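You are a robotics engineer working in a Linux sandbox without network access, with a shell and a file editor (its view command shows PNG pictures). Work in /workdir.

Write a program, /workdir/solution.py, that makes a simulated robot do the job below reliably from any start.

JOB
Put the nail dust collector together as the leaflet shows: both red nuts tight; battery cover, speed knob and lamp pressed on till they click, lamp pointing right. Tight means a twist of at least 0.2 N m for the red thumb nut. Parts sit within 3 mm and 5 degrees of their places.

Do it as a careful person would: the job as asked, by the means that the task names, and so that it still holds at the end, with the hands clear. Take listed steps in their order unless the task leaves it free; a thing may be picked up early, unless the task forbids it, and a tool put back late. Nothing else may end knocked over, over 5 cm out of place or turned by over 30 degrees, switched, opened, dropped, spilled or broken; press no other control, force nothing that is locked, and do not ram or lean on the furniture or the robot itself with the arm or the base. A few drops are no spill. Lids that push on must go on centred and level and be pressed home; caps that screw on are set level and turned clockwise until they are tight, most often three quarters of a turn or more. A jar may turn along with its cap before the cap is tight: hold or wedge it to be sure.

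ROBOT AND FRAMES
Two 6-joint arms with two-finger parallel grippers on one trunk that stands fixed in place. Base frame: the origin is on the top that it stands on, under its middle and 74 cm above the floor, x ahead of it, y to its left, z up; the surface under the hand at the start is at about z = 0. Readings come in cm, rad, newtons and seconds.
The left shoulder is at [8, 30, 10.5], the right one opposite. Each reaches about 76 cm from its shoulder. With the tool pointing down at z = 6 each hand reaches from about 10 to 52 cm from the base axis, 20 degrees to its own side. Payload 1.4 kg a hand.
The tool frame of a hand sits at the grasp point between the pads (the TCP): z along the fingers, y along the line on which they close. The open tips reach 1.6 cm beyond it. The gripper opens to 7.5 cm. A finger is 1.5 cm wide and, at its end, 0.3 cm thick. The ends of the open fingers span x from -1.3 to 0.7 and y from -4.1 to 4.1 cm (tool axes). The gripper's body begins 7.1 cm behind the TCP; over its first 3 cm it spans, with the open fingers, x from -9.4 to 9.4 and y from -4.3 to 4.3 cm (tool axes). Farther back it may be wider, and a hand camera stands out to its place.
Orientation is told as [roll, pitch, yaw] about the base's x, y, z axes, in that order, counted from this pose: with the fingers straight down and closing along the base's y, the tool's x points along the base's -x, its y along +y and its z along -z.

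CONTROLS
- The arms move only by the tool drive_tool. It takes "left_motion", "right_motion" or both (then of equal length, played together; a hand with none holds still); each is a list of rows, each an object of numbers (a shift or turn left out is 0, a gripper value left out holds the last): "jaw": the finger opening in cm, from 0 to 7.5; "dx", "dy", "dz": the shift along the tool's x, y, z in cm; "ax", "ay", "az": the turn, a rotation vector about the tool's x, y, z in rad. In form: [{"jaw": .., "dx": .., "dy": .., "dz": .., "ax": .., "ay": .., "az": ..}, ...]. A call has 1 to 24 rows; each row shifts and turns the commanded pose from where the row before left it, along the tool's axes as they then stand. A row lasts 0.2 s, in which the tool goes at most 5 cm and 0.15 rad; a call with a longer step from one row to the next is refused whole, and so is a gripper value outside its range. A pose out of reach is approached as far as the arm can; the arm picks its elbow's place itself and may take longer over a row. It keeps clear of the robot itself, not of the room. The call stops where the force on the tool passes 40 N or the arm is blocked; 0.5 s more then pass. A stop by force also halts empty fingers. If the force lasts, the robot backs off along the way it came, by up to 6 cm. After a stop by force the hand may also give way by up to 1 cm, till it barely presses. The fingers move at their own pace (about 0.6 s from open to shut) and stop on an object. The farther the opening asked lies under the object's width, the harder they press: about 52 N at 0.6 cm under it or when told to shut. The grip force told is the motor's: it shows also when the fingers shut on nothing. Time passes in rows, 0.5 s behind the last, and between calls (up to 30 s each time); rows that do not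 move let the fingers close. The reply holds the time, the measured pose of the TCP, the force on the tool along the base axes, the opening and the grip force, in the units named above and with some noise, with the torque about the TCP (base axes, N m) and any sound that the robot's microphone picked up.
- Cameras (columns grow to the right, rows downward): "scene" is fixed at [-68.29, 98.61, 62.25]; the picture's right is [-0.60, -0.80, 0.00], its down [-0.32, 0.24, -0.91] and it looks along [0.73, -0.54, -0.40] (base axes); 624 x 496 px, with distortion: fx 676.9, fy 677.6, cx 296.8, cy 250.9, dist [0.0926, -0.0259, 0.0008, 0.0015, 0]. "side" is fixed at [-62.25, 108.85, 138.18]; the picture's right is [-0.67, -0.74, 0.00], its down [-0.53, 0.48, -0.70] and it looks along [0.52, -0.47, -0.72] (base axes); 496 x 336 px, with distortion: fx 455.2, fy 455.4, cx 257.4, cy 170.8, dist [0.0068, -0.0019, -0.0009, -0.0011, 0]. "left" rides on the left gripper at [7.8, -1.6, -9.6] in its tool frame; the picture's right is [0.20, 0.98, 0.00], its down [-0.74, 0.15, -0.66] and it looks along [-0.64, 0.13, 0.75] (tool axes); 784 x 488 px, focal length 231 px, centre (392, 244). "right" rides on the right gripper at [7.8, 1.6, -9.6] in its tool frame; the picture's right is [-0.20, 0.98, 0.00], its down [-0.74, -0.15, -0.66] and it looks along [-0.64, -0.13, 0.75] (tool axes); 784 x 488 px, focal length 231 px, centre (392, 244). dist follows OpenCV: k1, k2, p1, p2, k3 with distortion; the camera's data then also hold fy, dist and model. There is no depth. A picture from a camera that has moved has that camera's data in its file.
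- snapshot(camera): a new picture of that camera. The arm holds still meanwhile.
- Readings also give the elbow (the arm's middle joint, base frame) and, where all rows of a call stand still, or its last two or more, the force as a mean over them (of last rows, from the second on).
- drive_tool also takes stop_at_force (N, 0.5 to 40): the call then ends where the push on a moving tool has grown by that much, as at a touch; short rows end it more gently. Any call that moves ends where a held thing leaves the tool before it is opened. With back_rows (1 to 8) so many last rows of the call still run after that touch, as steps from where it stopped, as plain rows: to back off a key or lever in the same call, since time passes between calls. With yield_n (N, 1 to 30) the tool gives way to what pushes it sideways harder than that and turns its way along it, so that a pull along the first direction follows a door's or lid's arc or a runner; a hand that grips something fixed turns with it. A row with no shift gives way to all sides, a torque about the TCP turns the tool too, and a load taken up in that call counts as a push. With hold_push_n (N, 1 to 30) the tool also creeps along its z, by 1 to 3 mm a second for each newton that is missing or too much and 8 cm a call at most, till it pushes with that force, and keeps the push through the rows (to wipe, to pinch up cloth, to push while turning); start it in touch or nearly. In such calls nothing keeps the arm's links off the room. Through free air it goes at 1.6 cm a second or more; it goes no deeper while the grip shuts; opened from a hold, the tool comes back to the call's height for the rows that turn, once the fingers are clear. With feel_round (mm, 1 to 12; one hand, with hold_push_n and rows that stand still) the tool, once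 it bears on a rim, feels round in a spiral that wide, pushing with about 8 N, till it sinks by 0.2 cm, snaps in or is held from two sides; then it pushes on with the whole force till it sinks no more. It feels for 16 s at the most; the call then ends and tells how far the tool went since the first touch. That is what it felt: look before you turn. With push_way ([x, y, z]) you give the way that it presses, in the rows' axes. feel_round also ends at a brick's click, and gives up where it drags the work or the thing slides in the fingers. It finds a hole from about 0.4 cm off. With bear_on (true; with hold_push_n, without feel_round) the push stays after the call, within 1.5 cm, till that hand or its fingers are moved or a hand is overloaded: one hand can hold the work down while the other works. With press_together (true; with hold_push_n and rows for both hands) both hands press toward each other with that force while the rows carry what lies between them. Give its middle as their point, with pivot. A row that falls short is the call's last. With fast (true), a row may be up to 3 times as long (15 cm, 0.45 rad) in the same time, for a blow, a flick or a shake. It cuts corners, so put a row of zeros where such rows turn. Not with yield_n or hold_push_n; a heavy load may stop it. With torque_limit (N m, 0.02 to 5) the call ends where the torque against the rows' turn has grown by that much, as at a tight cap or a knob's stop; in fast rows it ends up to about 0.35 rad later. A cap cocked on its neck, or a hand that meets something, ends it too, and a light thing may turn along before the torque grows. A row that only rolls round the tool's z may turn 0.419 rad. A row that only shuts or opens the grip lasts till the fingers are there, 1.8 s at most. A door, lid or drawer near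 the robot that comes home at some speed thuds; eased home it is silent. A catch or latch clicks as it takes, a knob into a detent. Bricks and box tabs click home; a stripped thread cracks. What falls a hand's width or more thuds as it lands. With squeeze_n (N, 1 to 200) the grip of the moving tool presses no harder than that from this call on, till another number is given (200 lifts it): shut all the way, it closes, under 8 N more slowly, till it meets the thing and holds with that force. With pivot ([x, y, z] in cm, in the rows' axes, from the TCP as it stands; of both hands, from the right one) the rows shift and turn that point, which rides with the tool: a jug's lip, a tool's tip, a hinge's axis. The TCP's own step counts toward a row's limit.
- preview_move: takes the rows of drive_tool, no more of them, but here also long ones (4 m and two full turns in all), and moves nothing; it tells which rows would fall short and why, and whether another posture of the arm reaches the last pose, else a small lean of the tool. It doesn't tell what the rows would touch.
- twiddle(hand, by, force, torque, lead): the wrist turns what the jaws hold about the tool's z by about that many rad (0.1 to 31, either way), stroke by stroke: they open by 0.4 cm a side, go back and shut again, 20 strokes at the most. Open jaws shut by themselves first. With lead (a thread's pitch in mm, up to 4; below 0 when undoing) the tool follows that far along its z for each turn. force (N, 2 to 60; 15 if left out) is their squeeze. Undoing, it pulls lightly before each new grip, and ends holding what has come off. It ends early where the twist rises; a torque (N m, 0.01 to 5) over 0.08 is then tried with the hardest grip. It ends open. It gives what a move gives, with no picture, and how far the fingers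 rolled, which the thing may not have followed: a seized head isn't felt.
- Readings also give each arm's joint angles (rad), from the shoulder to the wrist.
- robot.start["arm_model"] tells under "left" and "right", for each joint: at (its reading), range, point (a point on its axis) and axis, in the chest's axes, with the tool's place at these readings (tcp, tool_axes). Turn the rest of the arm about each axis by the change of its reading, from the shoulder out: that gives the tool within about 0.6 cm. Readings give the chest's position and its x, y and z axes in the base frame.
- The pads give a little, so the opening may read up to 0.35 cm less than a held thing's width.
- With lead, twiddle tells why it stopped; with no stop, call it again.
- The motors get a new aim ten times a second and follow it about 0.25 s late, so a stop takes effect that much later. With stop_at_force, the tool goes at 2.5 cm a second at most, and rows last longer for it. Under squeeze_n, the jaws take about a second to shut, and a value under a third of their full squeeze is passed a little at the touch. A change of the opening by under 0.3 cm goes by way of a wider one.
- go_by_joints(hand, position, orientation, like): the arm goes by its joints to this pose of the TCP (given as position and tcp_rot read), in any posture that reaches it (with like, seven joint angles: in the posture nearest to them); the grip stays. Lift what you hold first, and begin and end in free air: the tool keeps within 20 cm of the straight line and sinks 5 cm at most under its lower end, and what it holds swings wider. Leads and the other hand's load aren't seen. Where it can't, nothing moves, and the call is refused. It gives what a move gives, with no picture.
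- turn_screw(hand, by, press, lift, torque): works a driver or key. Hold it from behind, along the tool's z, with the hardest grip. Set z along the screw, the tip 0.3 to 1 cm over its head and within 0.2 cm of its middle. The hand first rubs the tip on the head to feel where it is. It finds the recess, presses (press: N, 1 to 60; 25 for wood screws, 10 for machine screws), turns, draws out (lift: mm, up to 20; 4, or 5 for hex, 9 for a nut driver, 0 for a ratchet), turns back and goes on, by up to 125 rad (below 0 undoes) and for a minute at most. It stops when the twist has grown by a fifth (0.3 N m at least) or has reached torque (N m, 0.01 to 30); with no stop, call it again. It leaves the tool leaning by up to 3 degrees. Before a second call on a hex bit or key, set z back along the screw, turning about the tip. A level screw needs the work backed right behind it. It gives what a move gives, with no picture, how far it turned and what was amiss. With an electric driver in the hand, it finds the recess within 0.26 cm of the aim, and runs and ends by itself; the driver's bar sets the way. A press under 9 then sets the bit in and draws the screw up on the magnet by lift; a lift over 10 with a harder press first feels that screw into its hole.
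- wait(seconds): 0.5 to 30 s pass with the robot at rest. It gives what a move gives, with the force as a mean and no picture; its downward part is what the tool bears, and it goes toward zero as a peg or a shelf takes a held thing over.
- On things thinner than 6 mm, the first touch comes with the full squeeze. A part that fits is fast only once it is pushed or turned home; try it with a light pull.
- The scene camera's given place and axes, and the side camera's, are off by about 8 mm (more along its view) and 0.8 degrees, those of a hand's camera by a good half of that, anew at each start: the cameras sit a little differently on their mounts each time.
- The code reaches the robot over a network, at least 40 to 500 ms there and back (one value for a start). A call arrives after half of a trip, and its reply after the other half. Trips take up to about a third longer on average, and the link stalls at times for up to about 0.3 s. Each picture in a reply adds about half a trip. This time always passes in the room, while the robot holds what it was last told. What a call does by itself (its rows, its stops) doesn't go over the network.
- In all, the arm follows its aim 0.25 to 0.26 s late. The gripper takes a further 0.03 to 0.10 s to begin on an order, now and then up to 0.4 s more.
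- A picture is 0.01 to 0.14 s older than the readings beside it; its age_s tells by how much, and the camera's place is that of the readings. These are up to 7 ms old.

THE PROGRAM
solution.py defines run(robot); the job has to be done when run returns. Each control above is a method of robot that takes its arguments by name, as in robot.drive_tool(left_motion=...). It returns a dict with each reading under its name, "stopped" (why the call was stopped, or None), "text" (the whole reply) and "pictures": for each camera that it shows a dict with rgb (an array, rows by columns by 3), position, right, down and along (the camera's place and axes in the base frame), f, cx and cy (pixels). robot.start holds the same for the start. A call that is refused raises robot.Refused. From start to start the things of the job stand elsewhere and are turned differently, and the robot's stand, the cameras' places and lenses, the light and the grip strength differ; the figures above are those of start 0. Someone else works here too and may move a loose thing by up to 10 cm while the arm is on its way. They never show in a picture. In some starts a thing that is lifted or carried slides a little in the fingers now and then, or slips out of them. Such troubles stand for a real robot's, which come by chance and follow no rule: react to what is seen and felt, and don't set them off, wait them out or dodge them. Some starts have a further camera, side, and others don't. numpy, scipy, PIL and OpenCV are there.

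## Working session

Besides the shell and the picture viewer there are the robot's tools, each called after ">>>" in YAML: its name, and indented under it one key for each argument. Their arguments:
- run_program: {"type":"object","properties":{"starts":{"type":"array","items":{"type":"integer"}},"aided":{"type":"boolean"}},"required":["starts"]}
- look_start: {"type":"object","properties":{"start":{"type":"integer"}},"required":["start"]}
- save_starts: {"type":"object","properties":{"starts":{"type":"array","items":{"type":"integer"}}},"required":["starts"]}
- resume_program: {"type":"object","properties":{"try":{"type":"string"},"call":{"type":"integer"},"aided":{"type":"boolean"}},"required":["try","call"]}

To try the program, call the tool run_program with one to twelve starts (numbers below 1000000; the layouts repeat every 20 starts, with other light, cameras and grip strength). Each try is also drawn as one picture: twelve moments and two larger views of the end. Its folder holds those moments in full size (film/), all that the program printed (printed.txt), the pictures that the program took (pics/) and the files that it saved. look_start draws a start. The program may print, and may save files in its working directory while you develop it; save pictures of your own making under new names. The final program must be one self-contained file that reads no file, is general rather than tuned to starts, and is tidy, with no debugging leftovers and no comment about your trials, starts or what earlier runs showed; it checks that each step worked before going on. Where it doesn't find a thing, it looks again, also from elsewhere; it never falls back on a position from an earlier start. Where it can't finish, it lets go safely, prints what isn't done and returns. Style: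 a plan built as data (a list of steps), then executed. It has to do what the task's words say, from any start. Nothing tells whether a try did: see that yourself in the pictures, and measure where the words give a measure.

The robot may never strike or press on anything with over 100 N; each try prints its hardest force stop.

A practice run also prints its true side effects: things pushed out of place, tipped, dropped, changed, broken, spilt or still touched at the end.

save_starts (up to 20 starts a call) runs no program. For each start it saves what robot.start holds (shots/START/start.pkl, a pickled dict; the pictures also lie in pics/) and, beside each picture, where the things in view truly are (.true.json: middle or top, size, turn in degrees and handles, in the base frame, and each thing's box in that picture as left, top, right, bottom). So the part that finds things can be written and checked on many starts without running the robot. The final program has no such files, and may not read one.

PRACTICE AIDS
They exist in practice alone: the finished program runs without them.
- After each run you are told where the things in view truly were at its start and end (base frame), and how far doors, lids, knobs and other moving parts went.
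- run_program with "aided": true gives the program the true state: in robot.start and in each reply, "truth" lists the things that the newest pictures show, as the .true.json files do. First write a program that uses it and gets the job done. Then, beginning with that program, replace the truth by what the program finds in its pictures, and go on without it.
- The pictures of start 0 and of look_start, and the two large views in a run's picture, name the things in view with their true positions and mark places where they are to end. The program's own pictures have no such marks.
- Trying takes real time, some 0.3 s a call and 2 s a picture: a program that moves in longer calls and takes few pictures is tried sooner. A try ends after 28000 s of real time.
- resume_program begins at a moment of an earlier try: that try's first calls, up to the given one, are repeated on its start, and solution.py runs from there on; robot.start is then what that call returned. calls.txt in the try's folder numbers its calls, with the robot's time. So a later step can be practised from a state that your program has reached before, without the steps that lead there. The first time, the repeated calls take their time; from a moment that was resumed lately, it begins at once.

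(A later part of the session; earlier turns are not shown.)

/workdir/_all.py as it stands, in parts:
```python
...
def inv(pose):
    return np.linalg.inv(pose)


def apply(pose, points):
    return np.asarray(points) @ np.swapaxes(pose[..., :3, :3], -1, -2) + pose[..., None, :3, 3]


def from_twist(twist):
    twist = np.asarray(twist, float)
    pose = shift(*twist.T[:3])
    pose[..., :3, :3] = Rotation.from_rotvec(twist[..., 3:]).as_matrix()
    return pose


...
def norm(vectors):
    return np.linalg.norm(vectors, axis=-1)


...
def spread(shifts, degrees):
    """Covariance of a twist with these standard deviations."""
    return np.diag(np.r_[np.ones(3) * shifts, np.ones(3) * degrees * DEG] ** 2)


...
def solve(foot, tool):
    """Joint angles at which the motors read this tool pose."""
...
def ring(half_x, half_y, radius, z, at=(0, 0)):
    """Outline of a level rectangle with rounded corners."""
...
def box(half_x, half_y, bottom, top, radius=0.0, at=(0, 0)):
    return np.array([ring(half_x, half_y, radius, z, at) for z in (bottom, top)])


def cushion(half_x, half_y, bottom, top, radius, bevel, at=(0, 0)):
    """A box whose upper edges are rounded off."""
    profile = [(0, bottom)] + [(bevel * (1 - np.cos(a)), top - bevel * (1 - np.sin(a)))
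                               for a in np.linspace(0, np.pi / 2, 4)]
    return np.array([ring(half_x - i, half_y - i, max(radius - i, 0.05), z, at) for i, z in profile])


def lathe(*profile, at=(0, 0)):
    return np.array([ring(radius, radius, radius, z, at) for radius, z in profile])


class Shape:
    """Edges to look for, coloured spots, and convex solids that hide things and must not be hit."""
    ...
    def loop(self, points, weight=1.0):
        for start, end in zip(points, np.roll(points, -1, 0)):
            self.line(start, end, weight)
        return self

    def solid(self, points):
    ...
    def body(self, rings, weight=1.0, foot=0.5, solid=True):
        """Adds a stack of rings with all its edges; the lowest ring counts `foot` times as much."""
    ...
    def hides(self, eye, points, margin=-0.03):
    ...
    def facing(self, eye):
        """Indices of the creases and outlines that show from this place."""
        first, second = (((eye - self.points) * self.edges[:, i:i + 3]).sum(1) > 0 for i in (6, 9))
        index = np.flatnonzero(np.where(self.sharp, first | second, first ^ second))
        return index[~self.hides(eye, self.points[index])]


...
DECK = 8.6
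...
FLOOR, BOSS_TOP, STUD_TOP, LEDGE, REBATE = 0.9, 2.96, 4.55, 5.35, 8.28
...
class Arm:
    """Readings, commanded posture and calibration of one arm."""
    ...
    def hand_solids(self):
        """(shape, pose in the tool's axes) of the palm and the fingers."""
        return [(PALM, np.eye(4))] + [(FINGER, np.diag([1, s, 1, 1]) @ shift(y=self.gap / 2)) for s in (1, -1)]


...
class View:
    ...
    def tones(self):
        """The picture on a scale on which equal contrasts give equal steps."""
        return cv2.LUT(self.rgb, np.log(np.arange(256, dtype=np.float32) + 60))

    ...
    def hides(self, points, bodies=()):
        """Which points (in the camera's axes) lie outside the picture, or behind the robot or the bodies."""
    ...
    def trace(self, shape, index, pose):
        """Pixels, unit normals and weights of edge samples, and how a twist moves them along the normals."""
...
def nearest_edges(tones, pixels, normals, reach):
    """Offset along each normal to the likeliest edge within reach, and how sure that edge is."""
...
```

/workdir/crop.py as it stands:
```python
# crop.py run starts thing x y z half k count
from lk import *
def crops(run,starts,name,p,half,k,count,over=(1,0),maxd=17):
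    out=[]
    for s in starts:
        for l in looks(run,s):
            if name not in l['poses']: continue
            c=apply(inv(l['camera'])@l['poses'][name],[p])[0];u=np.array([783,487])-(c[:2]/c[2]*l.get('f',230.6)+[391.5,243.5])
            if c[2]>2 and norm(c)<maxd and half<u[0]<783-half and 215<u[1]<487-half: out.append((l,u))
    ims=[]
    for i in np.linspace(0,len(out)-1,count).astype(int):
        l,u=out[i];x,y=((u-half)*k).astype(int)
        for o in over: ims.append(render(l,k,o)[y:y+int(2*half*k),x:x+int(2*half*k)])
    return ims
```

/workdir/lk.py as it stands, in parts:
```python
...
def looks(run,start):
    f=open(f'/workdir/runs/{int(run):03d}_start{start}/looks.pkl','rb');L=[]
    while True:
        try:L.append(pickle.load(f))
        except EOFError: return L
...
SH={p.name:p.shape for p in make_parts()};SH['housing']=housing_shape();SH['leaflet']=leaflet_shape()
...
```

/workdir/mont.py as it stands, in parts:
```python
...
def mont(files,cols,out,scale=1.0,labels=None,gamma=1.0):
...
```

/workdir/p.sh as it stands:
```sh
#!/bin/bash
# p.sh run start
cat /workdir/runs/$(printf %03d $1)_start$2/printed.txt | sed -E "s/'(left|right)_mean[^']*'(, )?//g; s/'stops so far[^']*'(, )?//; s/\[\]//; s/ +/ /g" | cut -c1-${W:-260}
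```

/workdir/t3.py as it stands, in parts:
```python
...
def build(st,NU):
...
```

View /workdir/v/a.png

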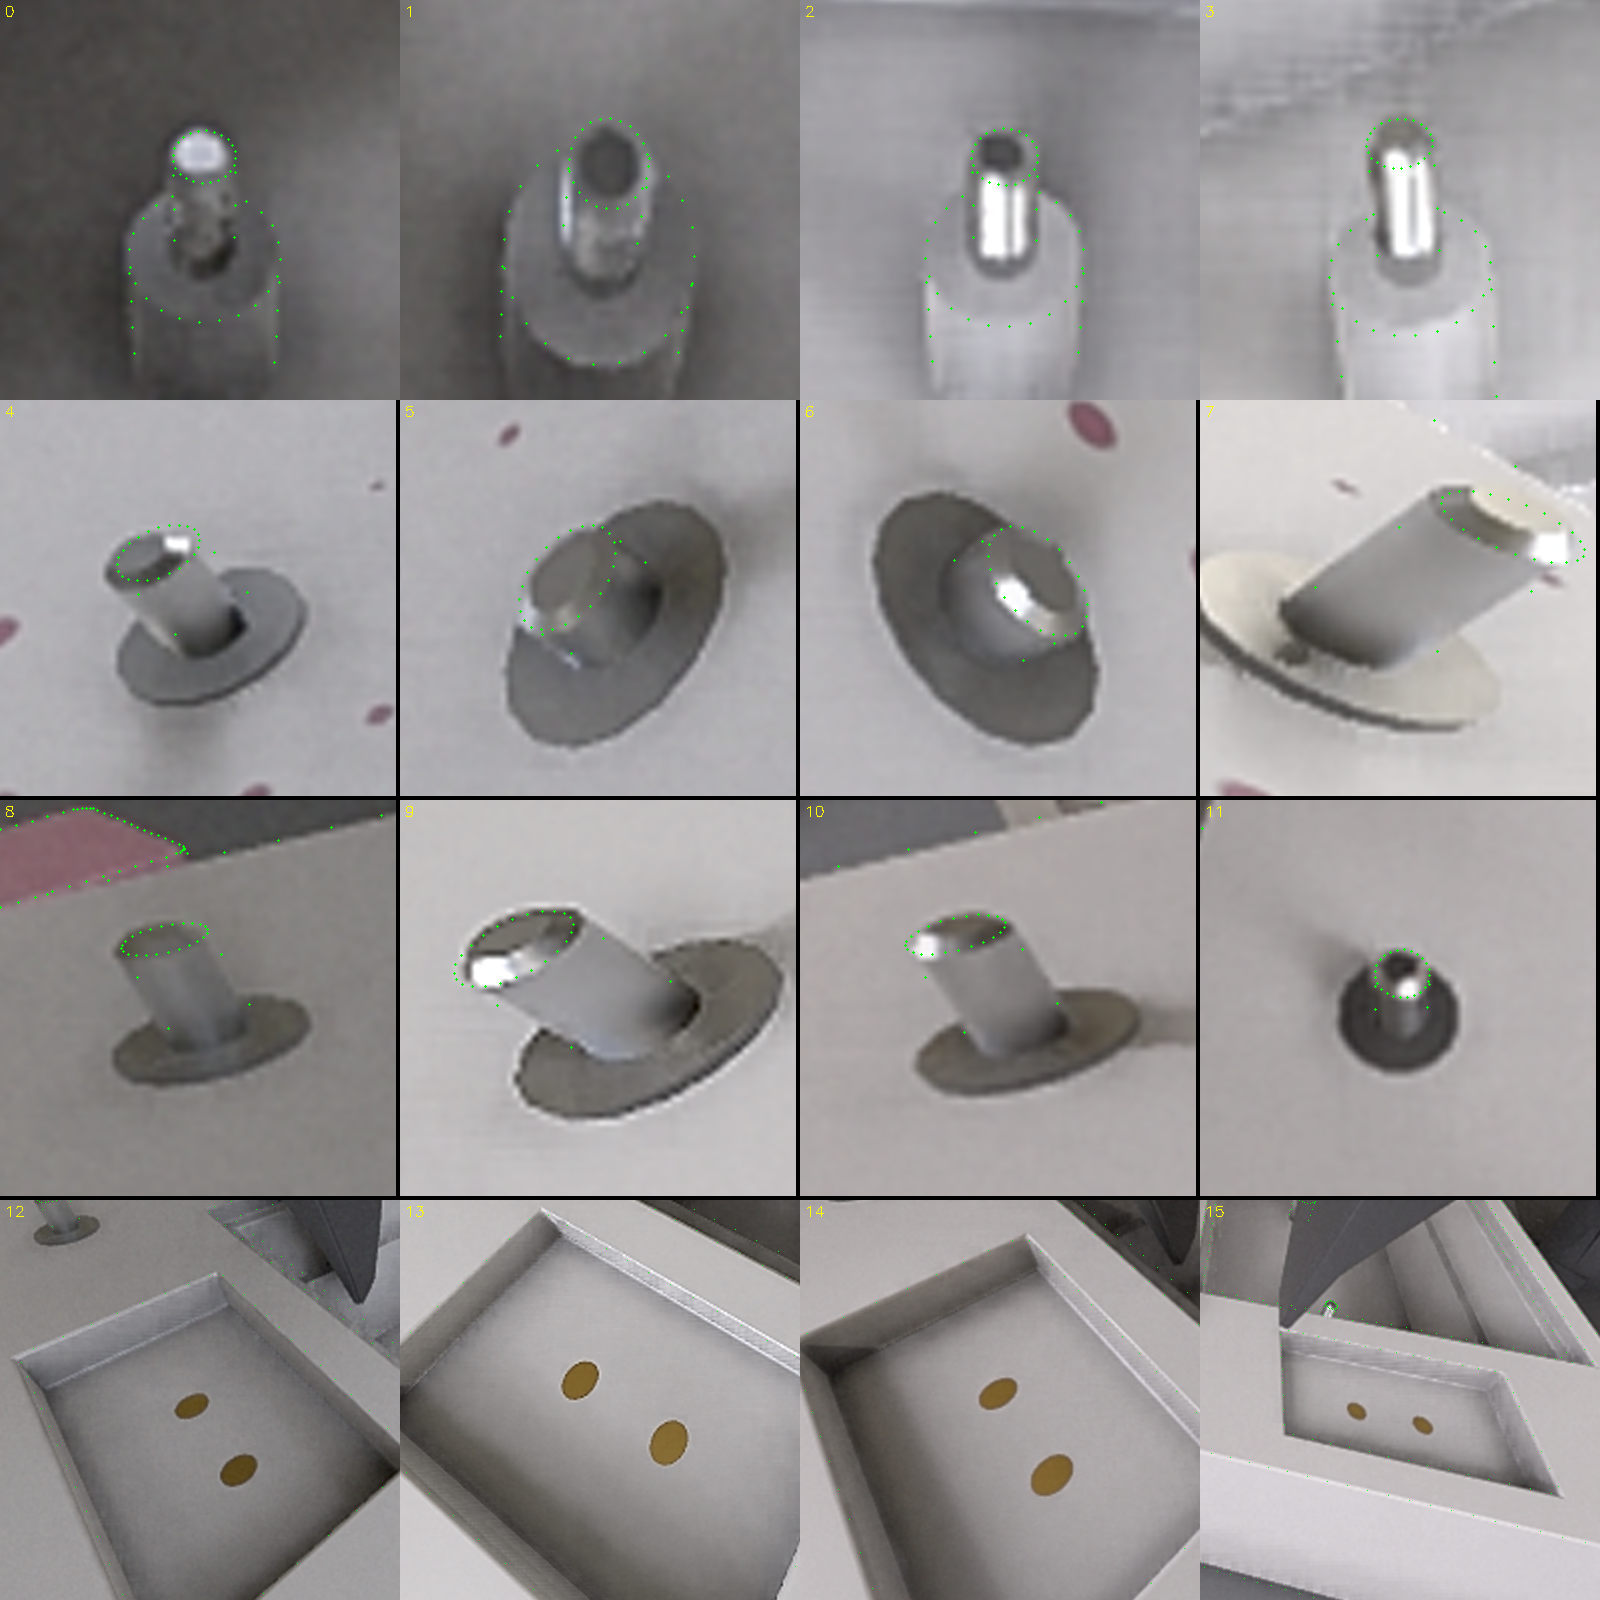

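```bash
cd /workdir && cat > fitd.py <<'E'
from lk import *
import re
class V(View):
    def __init__(s,l):
        s.rgb=cv2.imdecode(l['jpg'],1)[:,:,::-1].copy();s.focal=l['f'];s.centre=np.array([391.5,243.5]);s.size=np.array([784,488]);s.balls=l['balls'];s.l=l
        s.arm=type('a',(),dict(mount=inv(l['tool'])@l['camera'],gap=l['gap']))();s.own_hand=Arm.hand_solids(s.arm)
    tool=property(lambda s:s.l['tool'])
def fit(name,build,P,L,maxd,prior,iters=5,reach=(4,3,2.5,2.5,2.5),pri=.15):
    keys=list(P);x=np.array([P[k] for k in keys],float);x0=x.copy();items=[]
    for l in L:
        for n,pose in l['poses'].items():
            if n.split()[-1]!=name: continue
            T=inv(l['camera'])@pose
            if norm(T[:3,3])<maxd: items.append([V(l),T,np.zeros(6),[(SH[m],q) for m,q in l['poses'].items() if m!=n]])
    for it in range(iters):
        sh=build(**dict(zip(keys,x)));dP=[]
        for k in range(len(x)):
            for e in(1e-5,-1e-5):
                s2=build(**dict(zip(keys,x+e*np.eye(len(x))[k])))
                if len(s2.points)==len(sh.points):break
            dP.append((s2.points-sh.points)/e)
        dP=np.array(dP);N=np.eye(len(x))/pri**2;b=N@(x0-x);keep=[];ms=[]
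        for I in items:
            v,T0,tw,bod=I;T=T0@from_twist(tw);i=sh.facing(inv(T)[:3,3]);i=i[~v.hides(apply(T,sh.points[i]),bod)]
            if len(i)<25: continue
            px,nm,ln,sl=v.trace(sh,i,T);o,st=nearest_edges(cv2.GaussianBlur(v.tones(),(0,0),.7),px,nm,reach[it]);w=.4*ln*st/(1+(3*o/reach[it])**2)**2
            Jp=np.einsum('kpc,pc->pk',dP[:,i],sl[:,:3]);Aa=sl.T@(sl*w[:,None])+inv(prior);B=sl.T@(Jp*w[:,None]);g=sl.T@(w*o)-inv(prior)@tw
            N+=Jp.T@(Jp*w[:,None])-B.T@inv(Aa)@B;b+=Jp.T@(w*o)-B.T@inv(Aa)@g;keep.append((I,Aa,B,g));ms.append((np.average(st*(abs(o)<1),weights=ln),np.sqrt(np.average(o*o,weights=w))))
        dx=np.linalg.solve(N,b);x+=dx
        for I,Aa,B,g in keep: I[2]=I[2]+np.linalg.solve(Aa,g-B@dx)
        if it in(0,iters-1): print(name,len(keep),'match,rms',np.mean(ms,0),'tw',np.mean([k[0][2] for k in keep],0)[:3],np.std([k[0][2] for k in keep],0)[:3])
    print('  ',', '.join(f'{k}={v:.3f}'+(f'({s:.2f})' if s>.015 else '') for k,v,s in zip(keys,x,np.sqrt(np.diag(inv(N))))));return dict(zip(keys,x)),items
E
cat > f1.py <<'E'
from fitd import *
def H(hx,hy,r,fx,fy,wx,wy,wc,ix,iy,ic,rz,bx,by,bcx,bcy,bz,hr,hcx,hcy,px,py,pz,pr,sx,sy,lx,ly,qz,qr,wr,tx,ty,tz,tr,br,bt,cr,cy):
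    s=Shape(.5).body(np.array([ring(fx,fy,r,0),ring(hx,hy,r,DECK)]),foot=.1,solid=False)
    s.loop(ring(wx,wy,0,DECK,(0,wc))).loop(ring(ix,iy,0,rz,(0,ic)),.5).loop(ring(bx,by,0,DECK,(bcx,bcy))).loop(ring(hr,hr,hr,DECK,(hcx,hcy)))
    for at in((sx,sy),(lx,ly)): s.loop(ring(wr,wr,wr,DECK+.03,at))
    for k in(-1,1): s.loop(ring(cr,cr,cr,bz,(bcx,bcy+k*cy)))
    pins=[((k*px,py),pr,DECK,pz) for k in(-1,1)]+[(at,qr,DECK,qz) for at in((sx,sy),(lx,ly))]+[((k*tx,ty),br,FLOOR,bt) for k in(-1,1)]+[((k*tx,ty),tr,bt,tz) for k in(-1,1)]
    for at,ra,b,t in pins: s.body(lathe((ra,b),(ra,t),at=at),.3,foot=0)
    s.solids+=[q for n,q in enumerate(SH['housing'].solids[:10]) if n>1];s.solid(box(.5,10,0,DECK,at=(-11.25,0))).solid(box(.5,9,0,DECK,at=(-16.05,0))).solid(box(3.1,10,0,7.3,1.7,at=(-13.42,0)))
    return s
P=dict(hx=16.6,hy=10.05,r=1.74,fx=16.6,fy=10.05,wx=10.72,wy=6.76,wc=-2.48,ix=10.24,iy=6.35,ic=-2.48,rz=8.28,bx=1.88,by=3.54,bcx=-13.65,bcy=-2.48,bz=7.7,hr=1.26,hcx=13.65,hcy=4.95,px=6.92,py=7.1,pz=9.4,pr=.39,sx=13.65,sy=-5.44,lx=-13.65,ly=5.55,qz=9.53,qr=.3,wr=.68,tx=5.93,ty=-2.48,tz=4.5,tr=.25,br=.7,bt=2.96,cr=.3,cy=1.0)
for S in ([3,11],[14,18,30]):
    L=sum([looks(18,s) for s in S],[]);P2,_=fit('housing',H,P,L,31,spread(.1,.3),reach=(5,4,3,2.5,2.5))
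E
time python f1.py
```

```text
housing 66 match,rms [ 0.71  0.63] tw [ 0.00  0.00 -0.02] [ 0.02  0.01  0.03]
housing 66 match,rms [ 0.85  0.28] tw [ 0.00  0.00 -0.02] [ 0.03  0.02  0.04]
   hx=16.596, hy=10.069, r=1.729, fx=16.625(0.02), fy=10.083, wx=10.704, wy=6.762, wc=-2.482, ix=10.232, iy=6.363, ic=-2.462, rz=8.268, bx=1.909, by=3.530, bcx=-13.659, bcy=-2.479, bz=7.638, hr=1.288, hcx=13.642, hcy=4.938, px=6.925, py=7.123, pz=9.418, pr=0.389, sx=13.660, sy=-5.452, lx=-13.644, ly=5.559, qz=9.600, qr=0.294, wr=0.706, tx=5.937, ty=-2.477, tz=4.578(0.02), tr=0.257, br=0.698, bt=3.068, cr=0.295, cy=0.992
housing 102 match,rms [ 0.62  0.74] tw [ 0.00 -0.00 -0.02] [ 0.02  0.02  0.03]
housing 102 match,rms [ 0.82  0.29] tw [ 0.01 -0.00 -0.02] [ 0.03  0.03  0.04]
   hx=16.603, hy=10.070, r=1.761, fx=16.633, fy=10.048, wx=10.705, wy=6.738, wc=-2.470, ix=10.224, iy=6.362, ic=-2.459, rz=8.296, bx=1.897, by=3.526, bcx=-13.656, bcy=-2.470, bz=7.642, hr=1.283, hcx=13.657, hcy=4.937, px=6.934, py=7.124, pz=9.413, pr=0.386, sx=13.656, sy=-5.428, lx=-13.648, ly=5.546, qz=9.606, qr=0.292, wr=0.696, tx=5.936, ty=-2.474, tz=4.602, tr=0.259, br=0.700, bt=3.082, cr=0.286, cy=0.990
real	0m38.841s
user	0m36.736s
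sys	0m3.238s
```

```bash
cd /workdir && python - <<'E'
from crop import *
S=[3,11,14,18,30];ims=[]
for n,z,h,k in (('first nut',1,40,4),('speed knob',1,40,4),('battery',1,80,2),('battery cover',1,80,2),('brush',4,80,2)): ims+=crops(18,S,n,(0,0,z),h,k,5,(1,))
mont(ims,5,'v/a.png')
E
```

```text
(no output)
```

View /workdir/v/a.png

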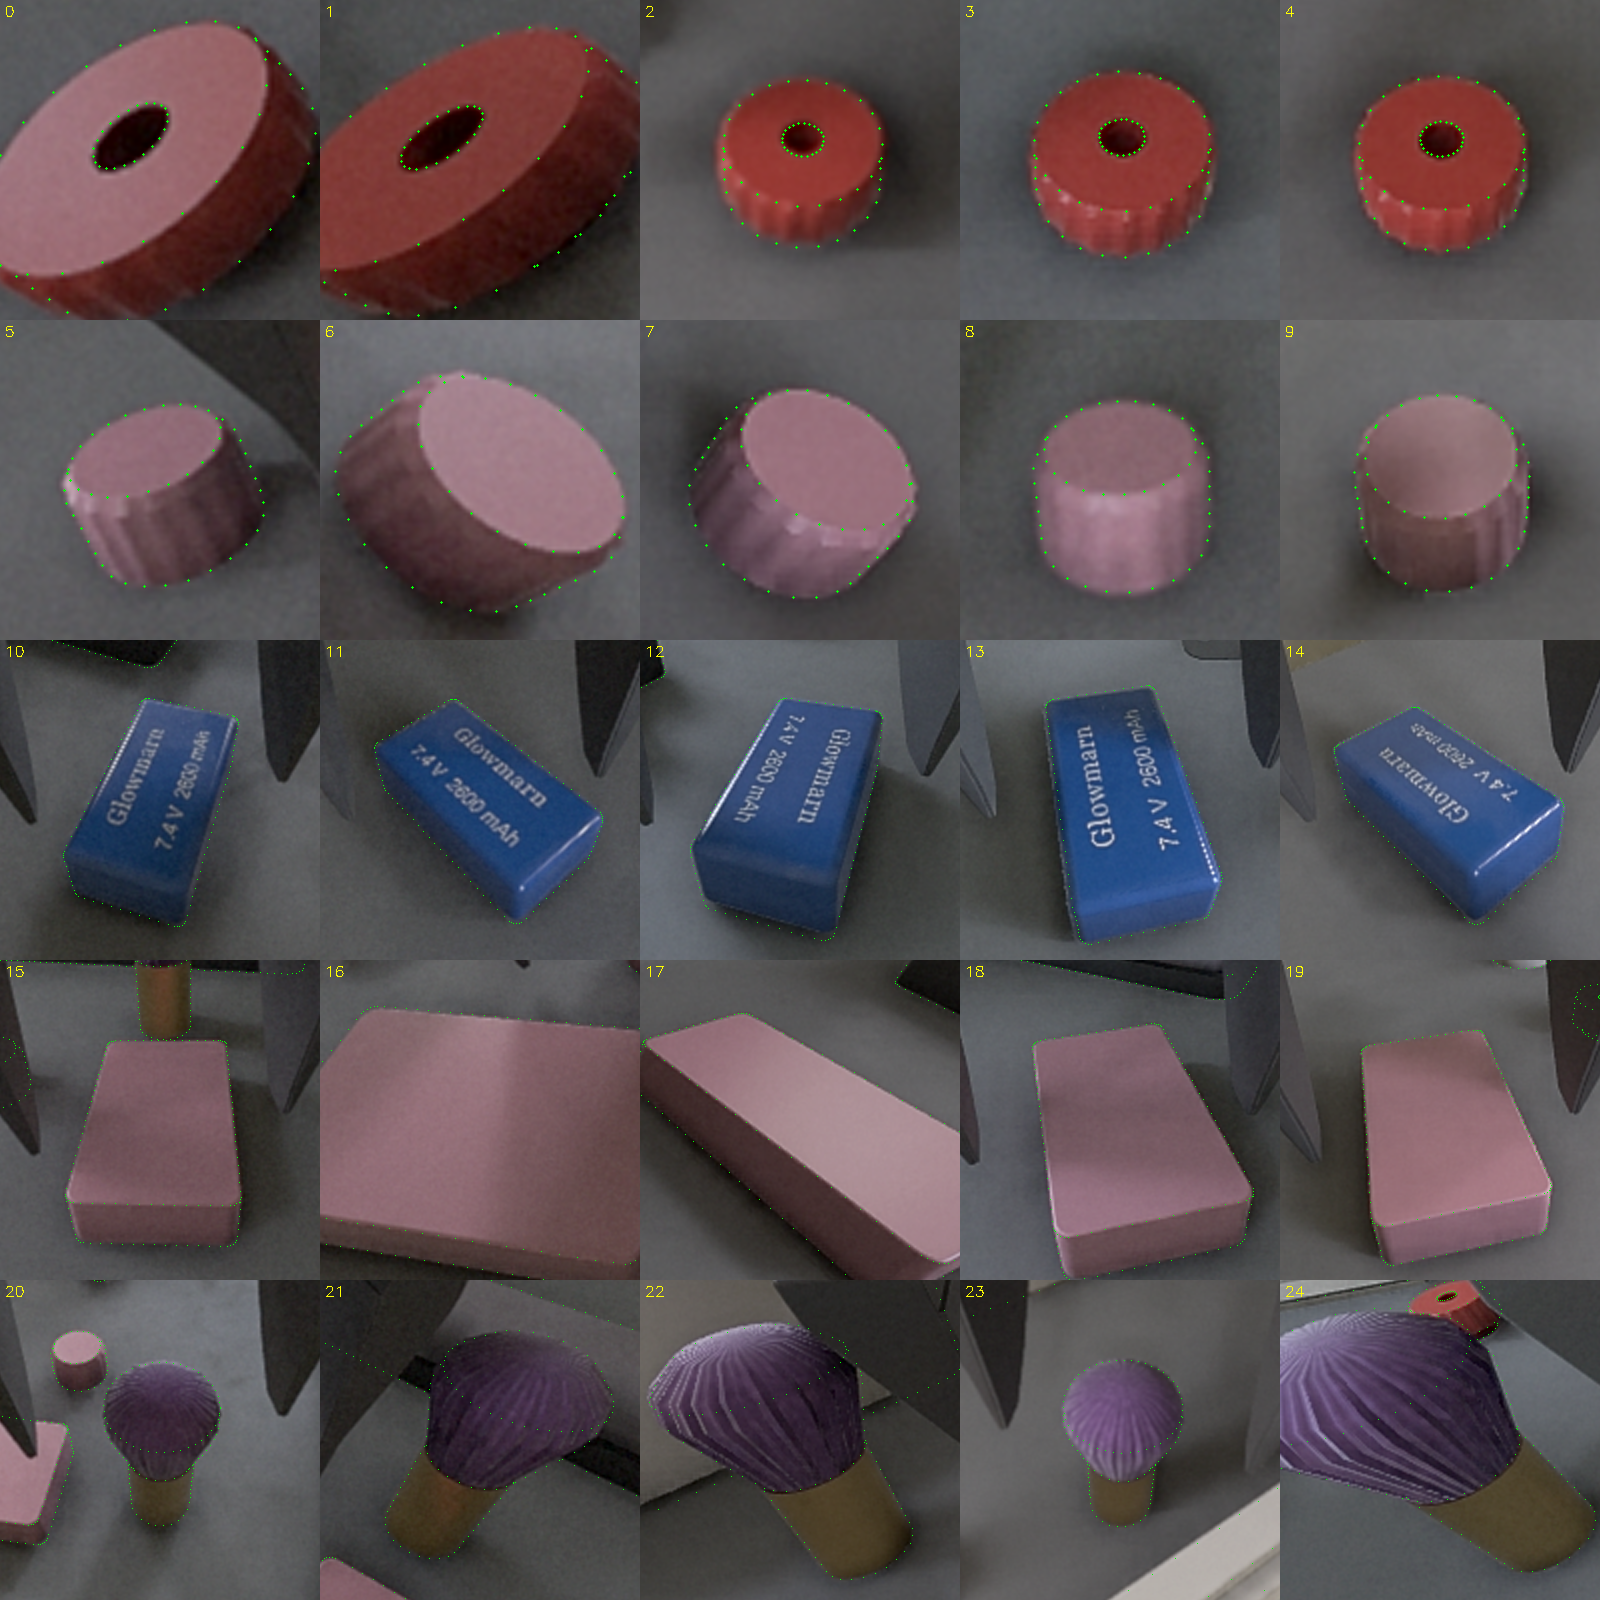

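```bash
cd /workdir && ./p.sh 17 10 | grep look | head -3; python lk.py 17 10 116 3 130 190 660 488
```

```text
 look #116 nudge [-0.05 -0.09 0.01 -0.04 -0.06 0.01] housing 0.80/0.85/2904
 look #119 nudge [-0.05 -0.01 -0.01 0.21 -0.25 0.10] housing 0.79/0.83/2846
 look #122 nudge [-0.03 -0.07 0.01 0.01 -0.02 0.01] housing 0.76/0.85/2894
```

View /workdir/v/a.png

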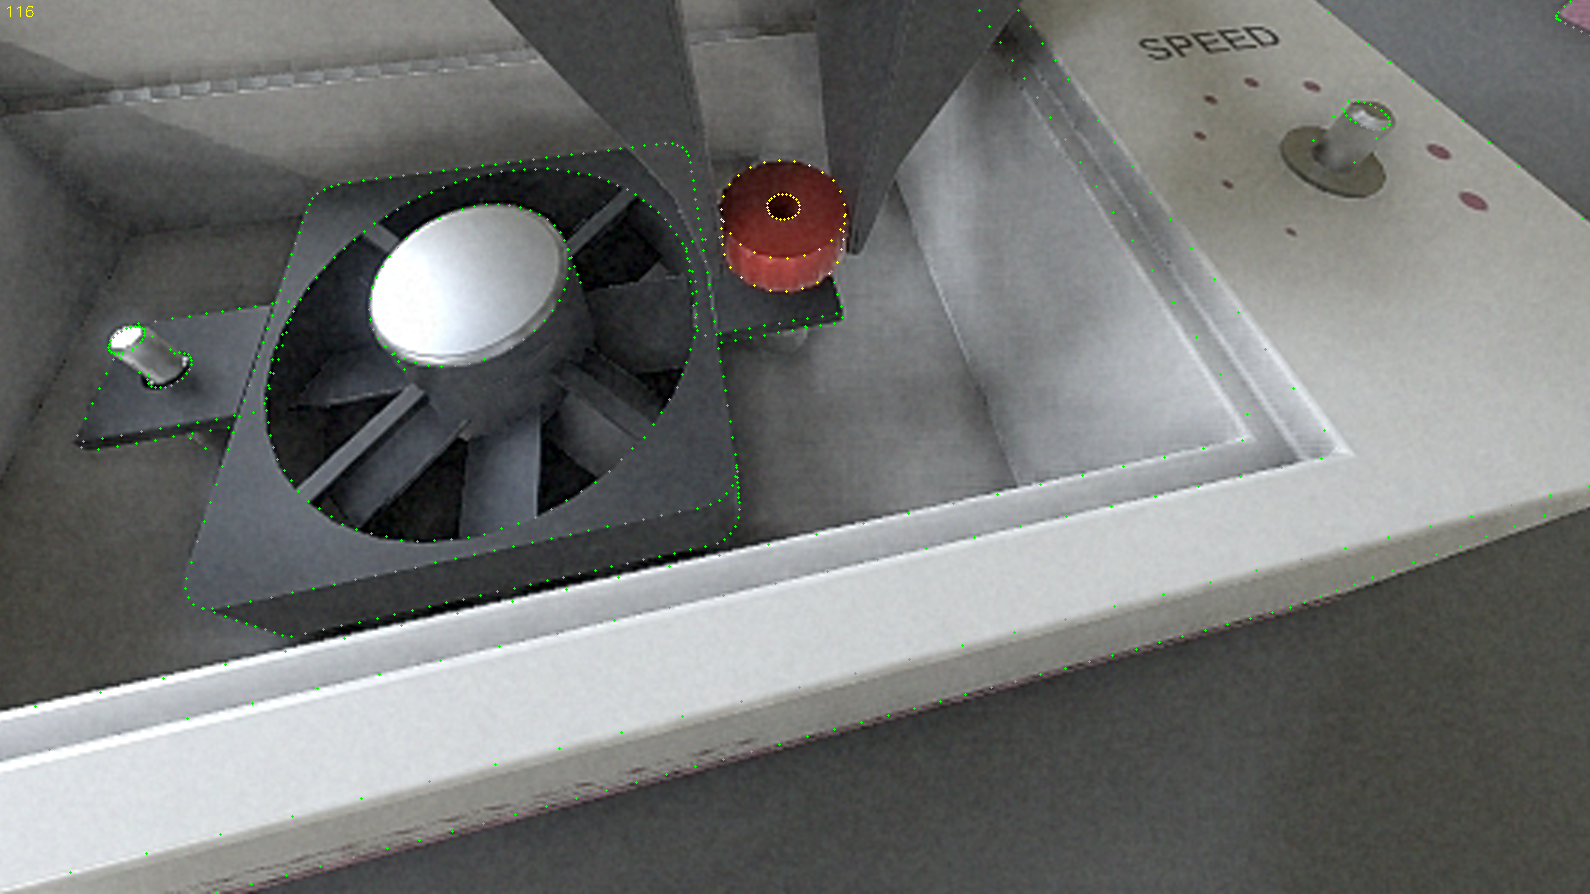

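```bash
cd /workdir && cat > f2.py <<'E'
from fitd import *
L=sum([looks(18,s) for s in (3,11,14,18,30)],[]);pr=spread([.08,.08,.05],.2)
print({t['name']:t.get('size') for l in L for t in l['truth']})
def nut(a,b,za,zb,h): return Shape().body(lathe((a,za),(b,zb)),foot=1).loop(ring(h,h,h,zb),.5)
fit('nut',nut,dict(a=1.26,b=1.225,za=.5,zb=1.6,h=.32),L,20,pr)
def knob(a,b,c,zb,zc): return Shape().body(lathe((a,0),(b,zb),(c,zc)))
fit('knob',knob,dict(a=1.3,b=1.3,c=1.11,zb=1.38,zc=1.72),L,20,pr)
def bat(x,y,z0,z,r,b): return Shape().body(cushion(x,y,z0,z,r,b))
fit('battery',bat,dict(x=1.8,y=3.48,z0=0,z=2.3,r=.3,b=.2),L,20,pr)
def cov(x,y,z0,z,r): return Shape().body(box(x,y,z0,z,r))
fit('cover',cov,dict(x=2.22,y=3.86,z0=0,z=1.68,r=.32),L,20,pr)
def br(a,z,b,c,d,e,t): return Shape().body(lathe((a,0),(a,z))).body(lathe((a,z),(b,4.6),(c,5.3),(d,6),(e,6.55),(.2,t)),foot=0)
fit('brush',br,dict(a=1.18,z=3.42,b=1.57,c=1.81,d=1.77,e=1.21,t=6.8),L,25,pr)
def rest(x,y,z,r,X,Y,t,R,b): return Shape(.4).body(box(x,y,0,z,r),foot=.7).body(cushion(X,Y,z,t,R,b),foot=0)
fit('rest',rest,dict(x=10.9,y=2.23,z=1.15,r=1,X=11,Y=2.36,t=3.4,R=1.2,b=.8),L,28,pr)
def fil(x,y,z,tx,ty,tz,ix,iy,ic):
    s=Shape(.4).body(box(x,y,0,z),foot=1).body(box(tx,ty,z,tz),foot=0)
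    for k in(-1,1): s.loop(ring(ix,iy,0,z,(0,k*ic)))
    return s
fit('filter',fil,dict(x=10.18,y=6.2,z=1.2,tx=2.4,ty=.54,tz=2.5,ix=9.63,iy=2.52,ic=3.13),L,25,pr)
def gr(x,y,z,r,tx,ty,tz): return Shape(.4).body(box(x,y,0,z,r)).body(box(tx,ty,z,tz),foot=.2)
fit('grille',gr,dict(x=10.68,y=6.71,z=.28,r=.4,tx=1.98,ty=.41,tz=1.77),L,30,pr)
def fan(a,z,r,c,h,t,ex,ey,ez,hr,hx):
    s=Shape().body(box(a,a,0,z,r)).loop(ring(c,c,c,z),.3).body(lathe((h,z),(h,t)),foot=0)
    for k in(-1,1): s.body(box(ex,ey,ez,z,at=(k*5.53,0))).loop(ring(hr,hr,hr,z,(k*hx,0)),.5)
    return s
fit('fan',fan,dict(a=4.39,z=2.45,r=.62,c=4.13,h=1.79,t=3.95,ex=1.52,ey=1.19,ez=2.06,hr=.36,hx=5.93),L,22,pr)
E
time python f2.py
```

```text
{'dust collector housing': [33.2, 20.0, 9.6], 'fan unit': [14.2, 8.8, 4.0], 'pleated filter': [20.4, 12.4, 2.5], 'metal grille': [21.4, 13.4, 1.8], 'battery pack': [3.6, 7.0, 2.3], 'dust brush': [3.6, 3.6, 6.8], 'wrist rest': [22.2, 4.8, 3.4], 'red thumb nut': [2.6, 2.6, 1.6], 'battery cover': [4.4, 7.7, 1.7], 'speed knob': [2.6, 2.6, 1.7], 'clip-on lamp': [6.7, 3.4, 9.8], 'dust collector leaflet': [42.0, 19.3, 26.5], 'sealed teal polish bottle': [3.0, 3.0, 7.2], 'sealed white polish bottle': [2.4, 2.4, 5.7], 'sealed red polish bottle': [3.0, 3.0, 7.2], 'folded purple t-shirt': [28.6, 37.2, 2.0], 'sealed pink polish bottle': [3.0, 3.0, 7.2], 'sealed yellow polish bottle': [3.0, 3.0, 7.2]}
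nut 56 match,rms [ 0.79  0.47] tw [ 0.00  0.00  0.00] [ 0.01  0.01  0.02]
nut 56 match,rms [ 0.83  0.28] tw [-0.00  0.00  0.00] [ 0.02  0.01  0.02]
   a=1.278, b=1.212, za=0.572, zb=1.595, h=0.319
knob 30 match,rms [ 0.79  0.39] tw [-0.00  0.00  0.00] [ 0.01  0.02  0.01]
knob 30 match,rms [ 0.81  0.24] tw [-0.00  0.00  0.00] [ 0.02  0.02  0.01]
   a=1.318, b=1.278, c=1.116, zb=1.418(0.02), zc=1.696
battery 17 match,rms [ 0.58  0.69] tw [-0.00  0.00 -0.00] [ 0.02  0.02  0.03]
battery 17 match,rms [ 0.82  0.29] tw [ 0.00 -0.00  0.00] [ 0.03  0.04  0.03]
   x=1.803, y=3.456, z0=0.156(0.03), z=2.227(0.03), r=0.306(0.02), b=0.168(0.04)
cover 27 match,rms [ 0.79  0.52] tw [ 0.00 -0.01  0.00] [ 0.01  0.02  0.03]
cover 27 match,rms [ 0.91  0.20] tw [ 0.01 -0.00  0.00] [ 0.01  0.02  0.02]
   x=2.210, y=3.849, z0=0.046(0.02), z=1.660(0.02), r=0.385
brush 40 match,rms [ 0.51  0.64] tw [ 0.01 -0.01  0.00] [ 0.02  0.02  0.02]
brush 40 match,rms [ 0.60  0.38] tw [ 0.00 -0.01  0.01] [ 0.03  0.02  0.02]
   a=1.175, z=3.363, b=1.544, c=1.793, d=1.750, e=1.165, t=6.810
rest 25 match,rms [ 0.77  0.48] tw [ 0.00 -0.01  0.00] [ 0.02  0.02  0.02]
rest 25 match,rms [ 0.86  0.16] tw [-0.00 -0.01  0.00] [ 0.03  0.02  0.02]
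   x=10.855(0.02), y=2.227, z=1.150(0.15), r=1.049(0.04), X=10.969(0.02), Y=2.380, t=3.346, R=1.014(0.03), b=0.811(0.04)
filter 18 match,rms [ 0.75  0.54] tw [-0.00 -0.00  0.00] [ 0.02  0.02  0.04]
filter 18 match,rms [ 0.90  0.19] tw [-0.00 -0.00  0.00] [ 0.02  0.03  0.06]
   x=10.166, y=6.187, z=1.165, tx=2.426, ty=0.491, tz=2.472, ix=9.649, iy=2.528, ic=3.140
grille 10 match,rms [ 0.75  0.50] tw [-0.00  0.00 -0.02] [ 0.03  0.03  0.03]
grille 10 match,rms [ 0.87  0.20] tw [-0.00  0.00 -0.02] [ 0.04  0.04  0.03]
   x=10.643, y=6.668, z=0.372, r=0.336(0.02), tx=1.942, ty=0.421, tz=1.759
fan 30 match,rms [ 0.64  0.58] tw [ 0.00  0.00  0.03] [ 0.01  0.02  0.02]
fan 30 match,rms [ 0.75  0.27] tw [ 0.00  0.01  0.03] [ 0.02  0.02  0.03]
   a=4.372, z=2.403, r=0.621, c=4.117, h=1.797, t=3.901, ex=1.497, ey=1.174, ez=2.034, hr=0.363, hx=5.949
real	0m29.323s
user	0m26.108s
sys	0m4.893s
```

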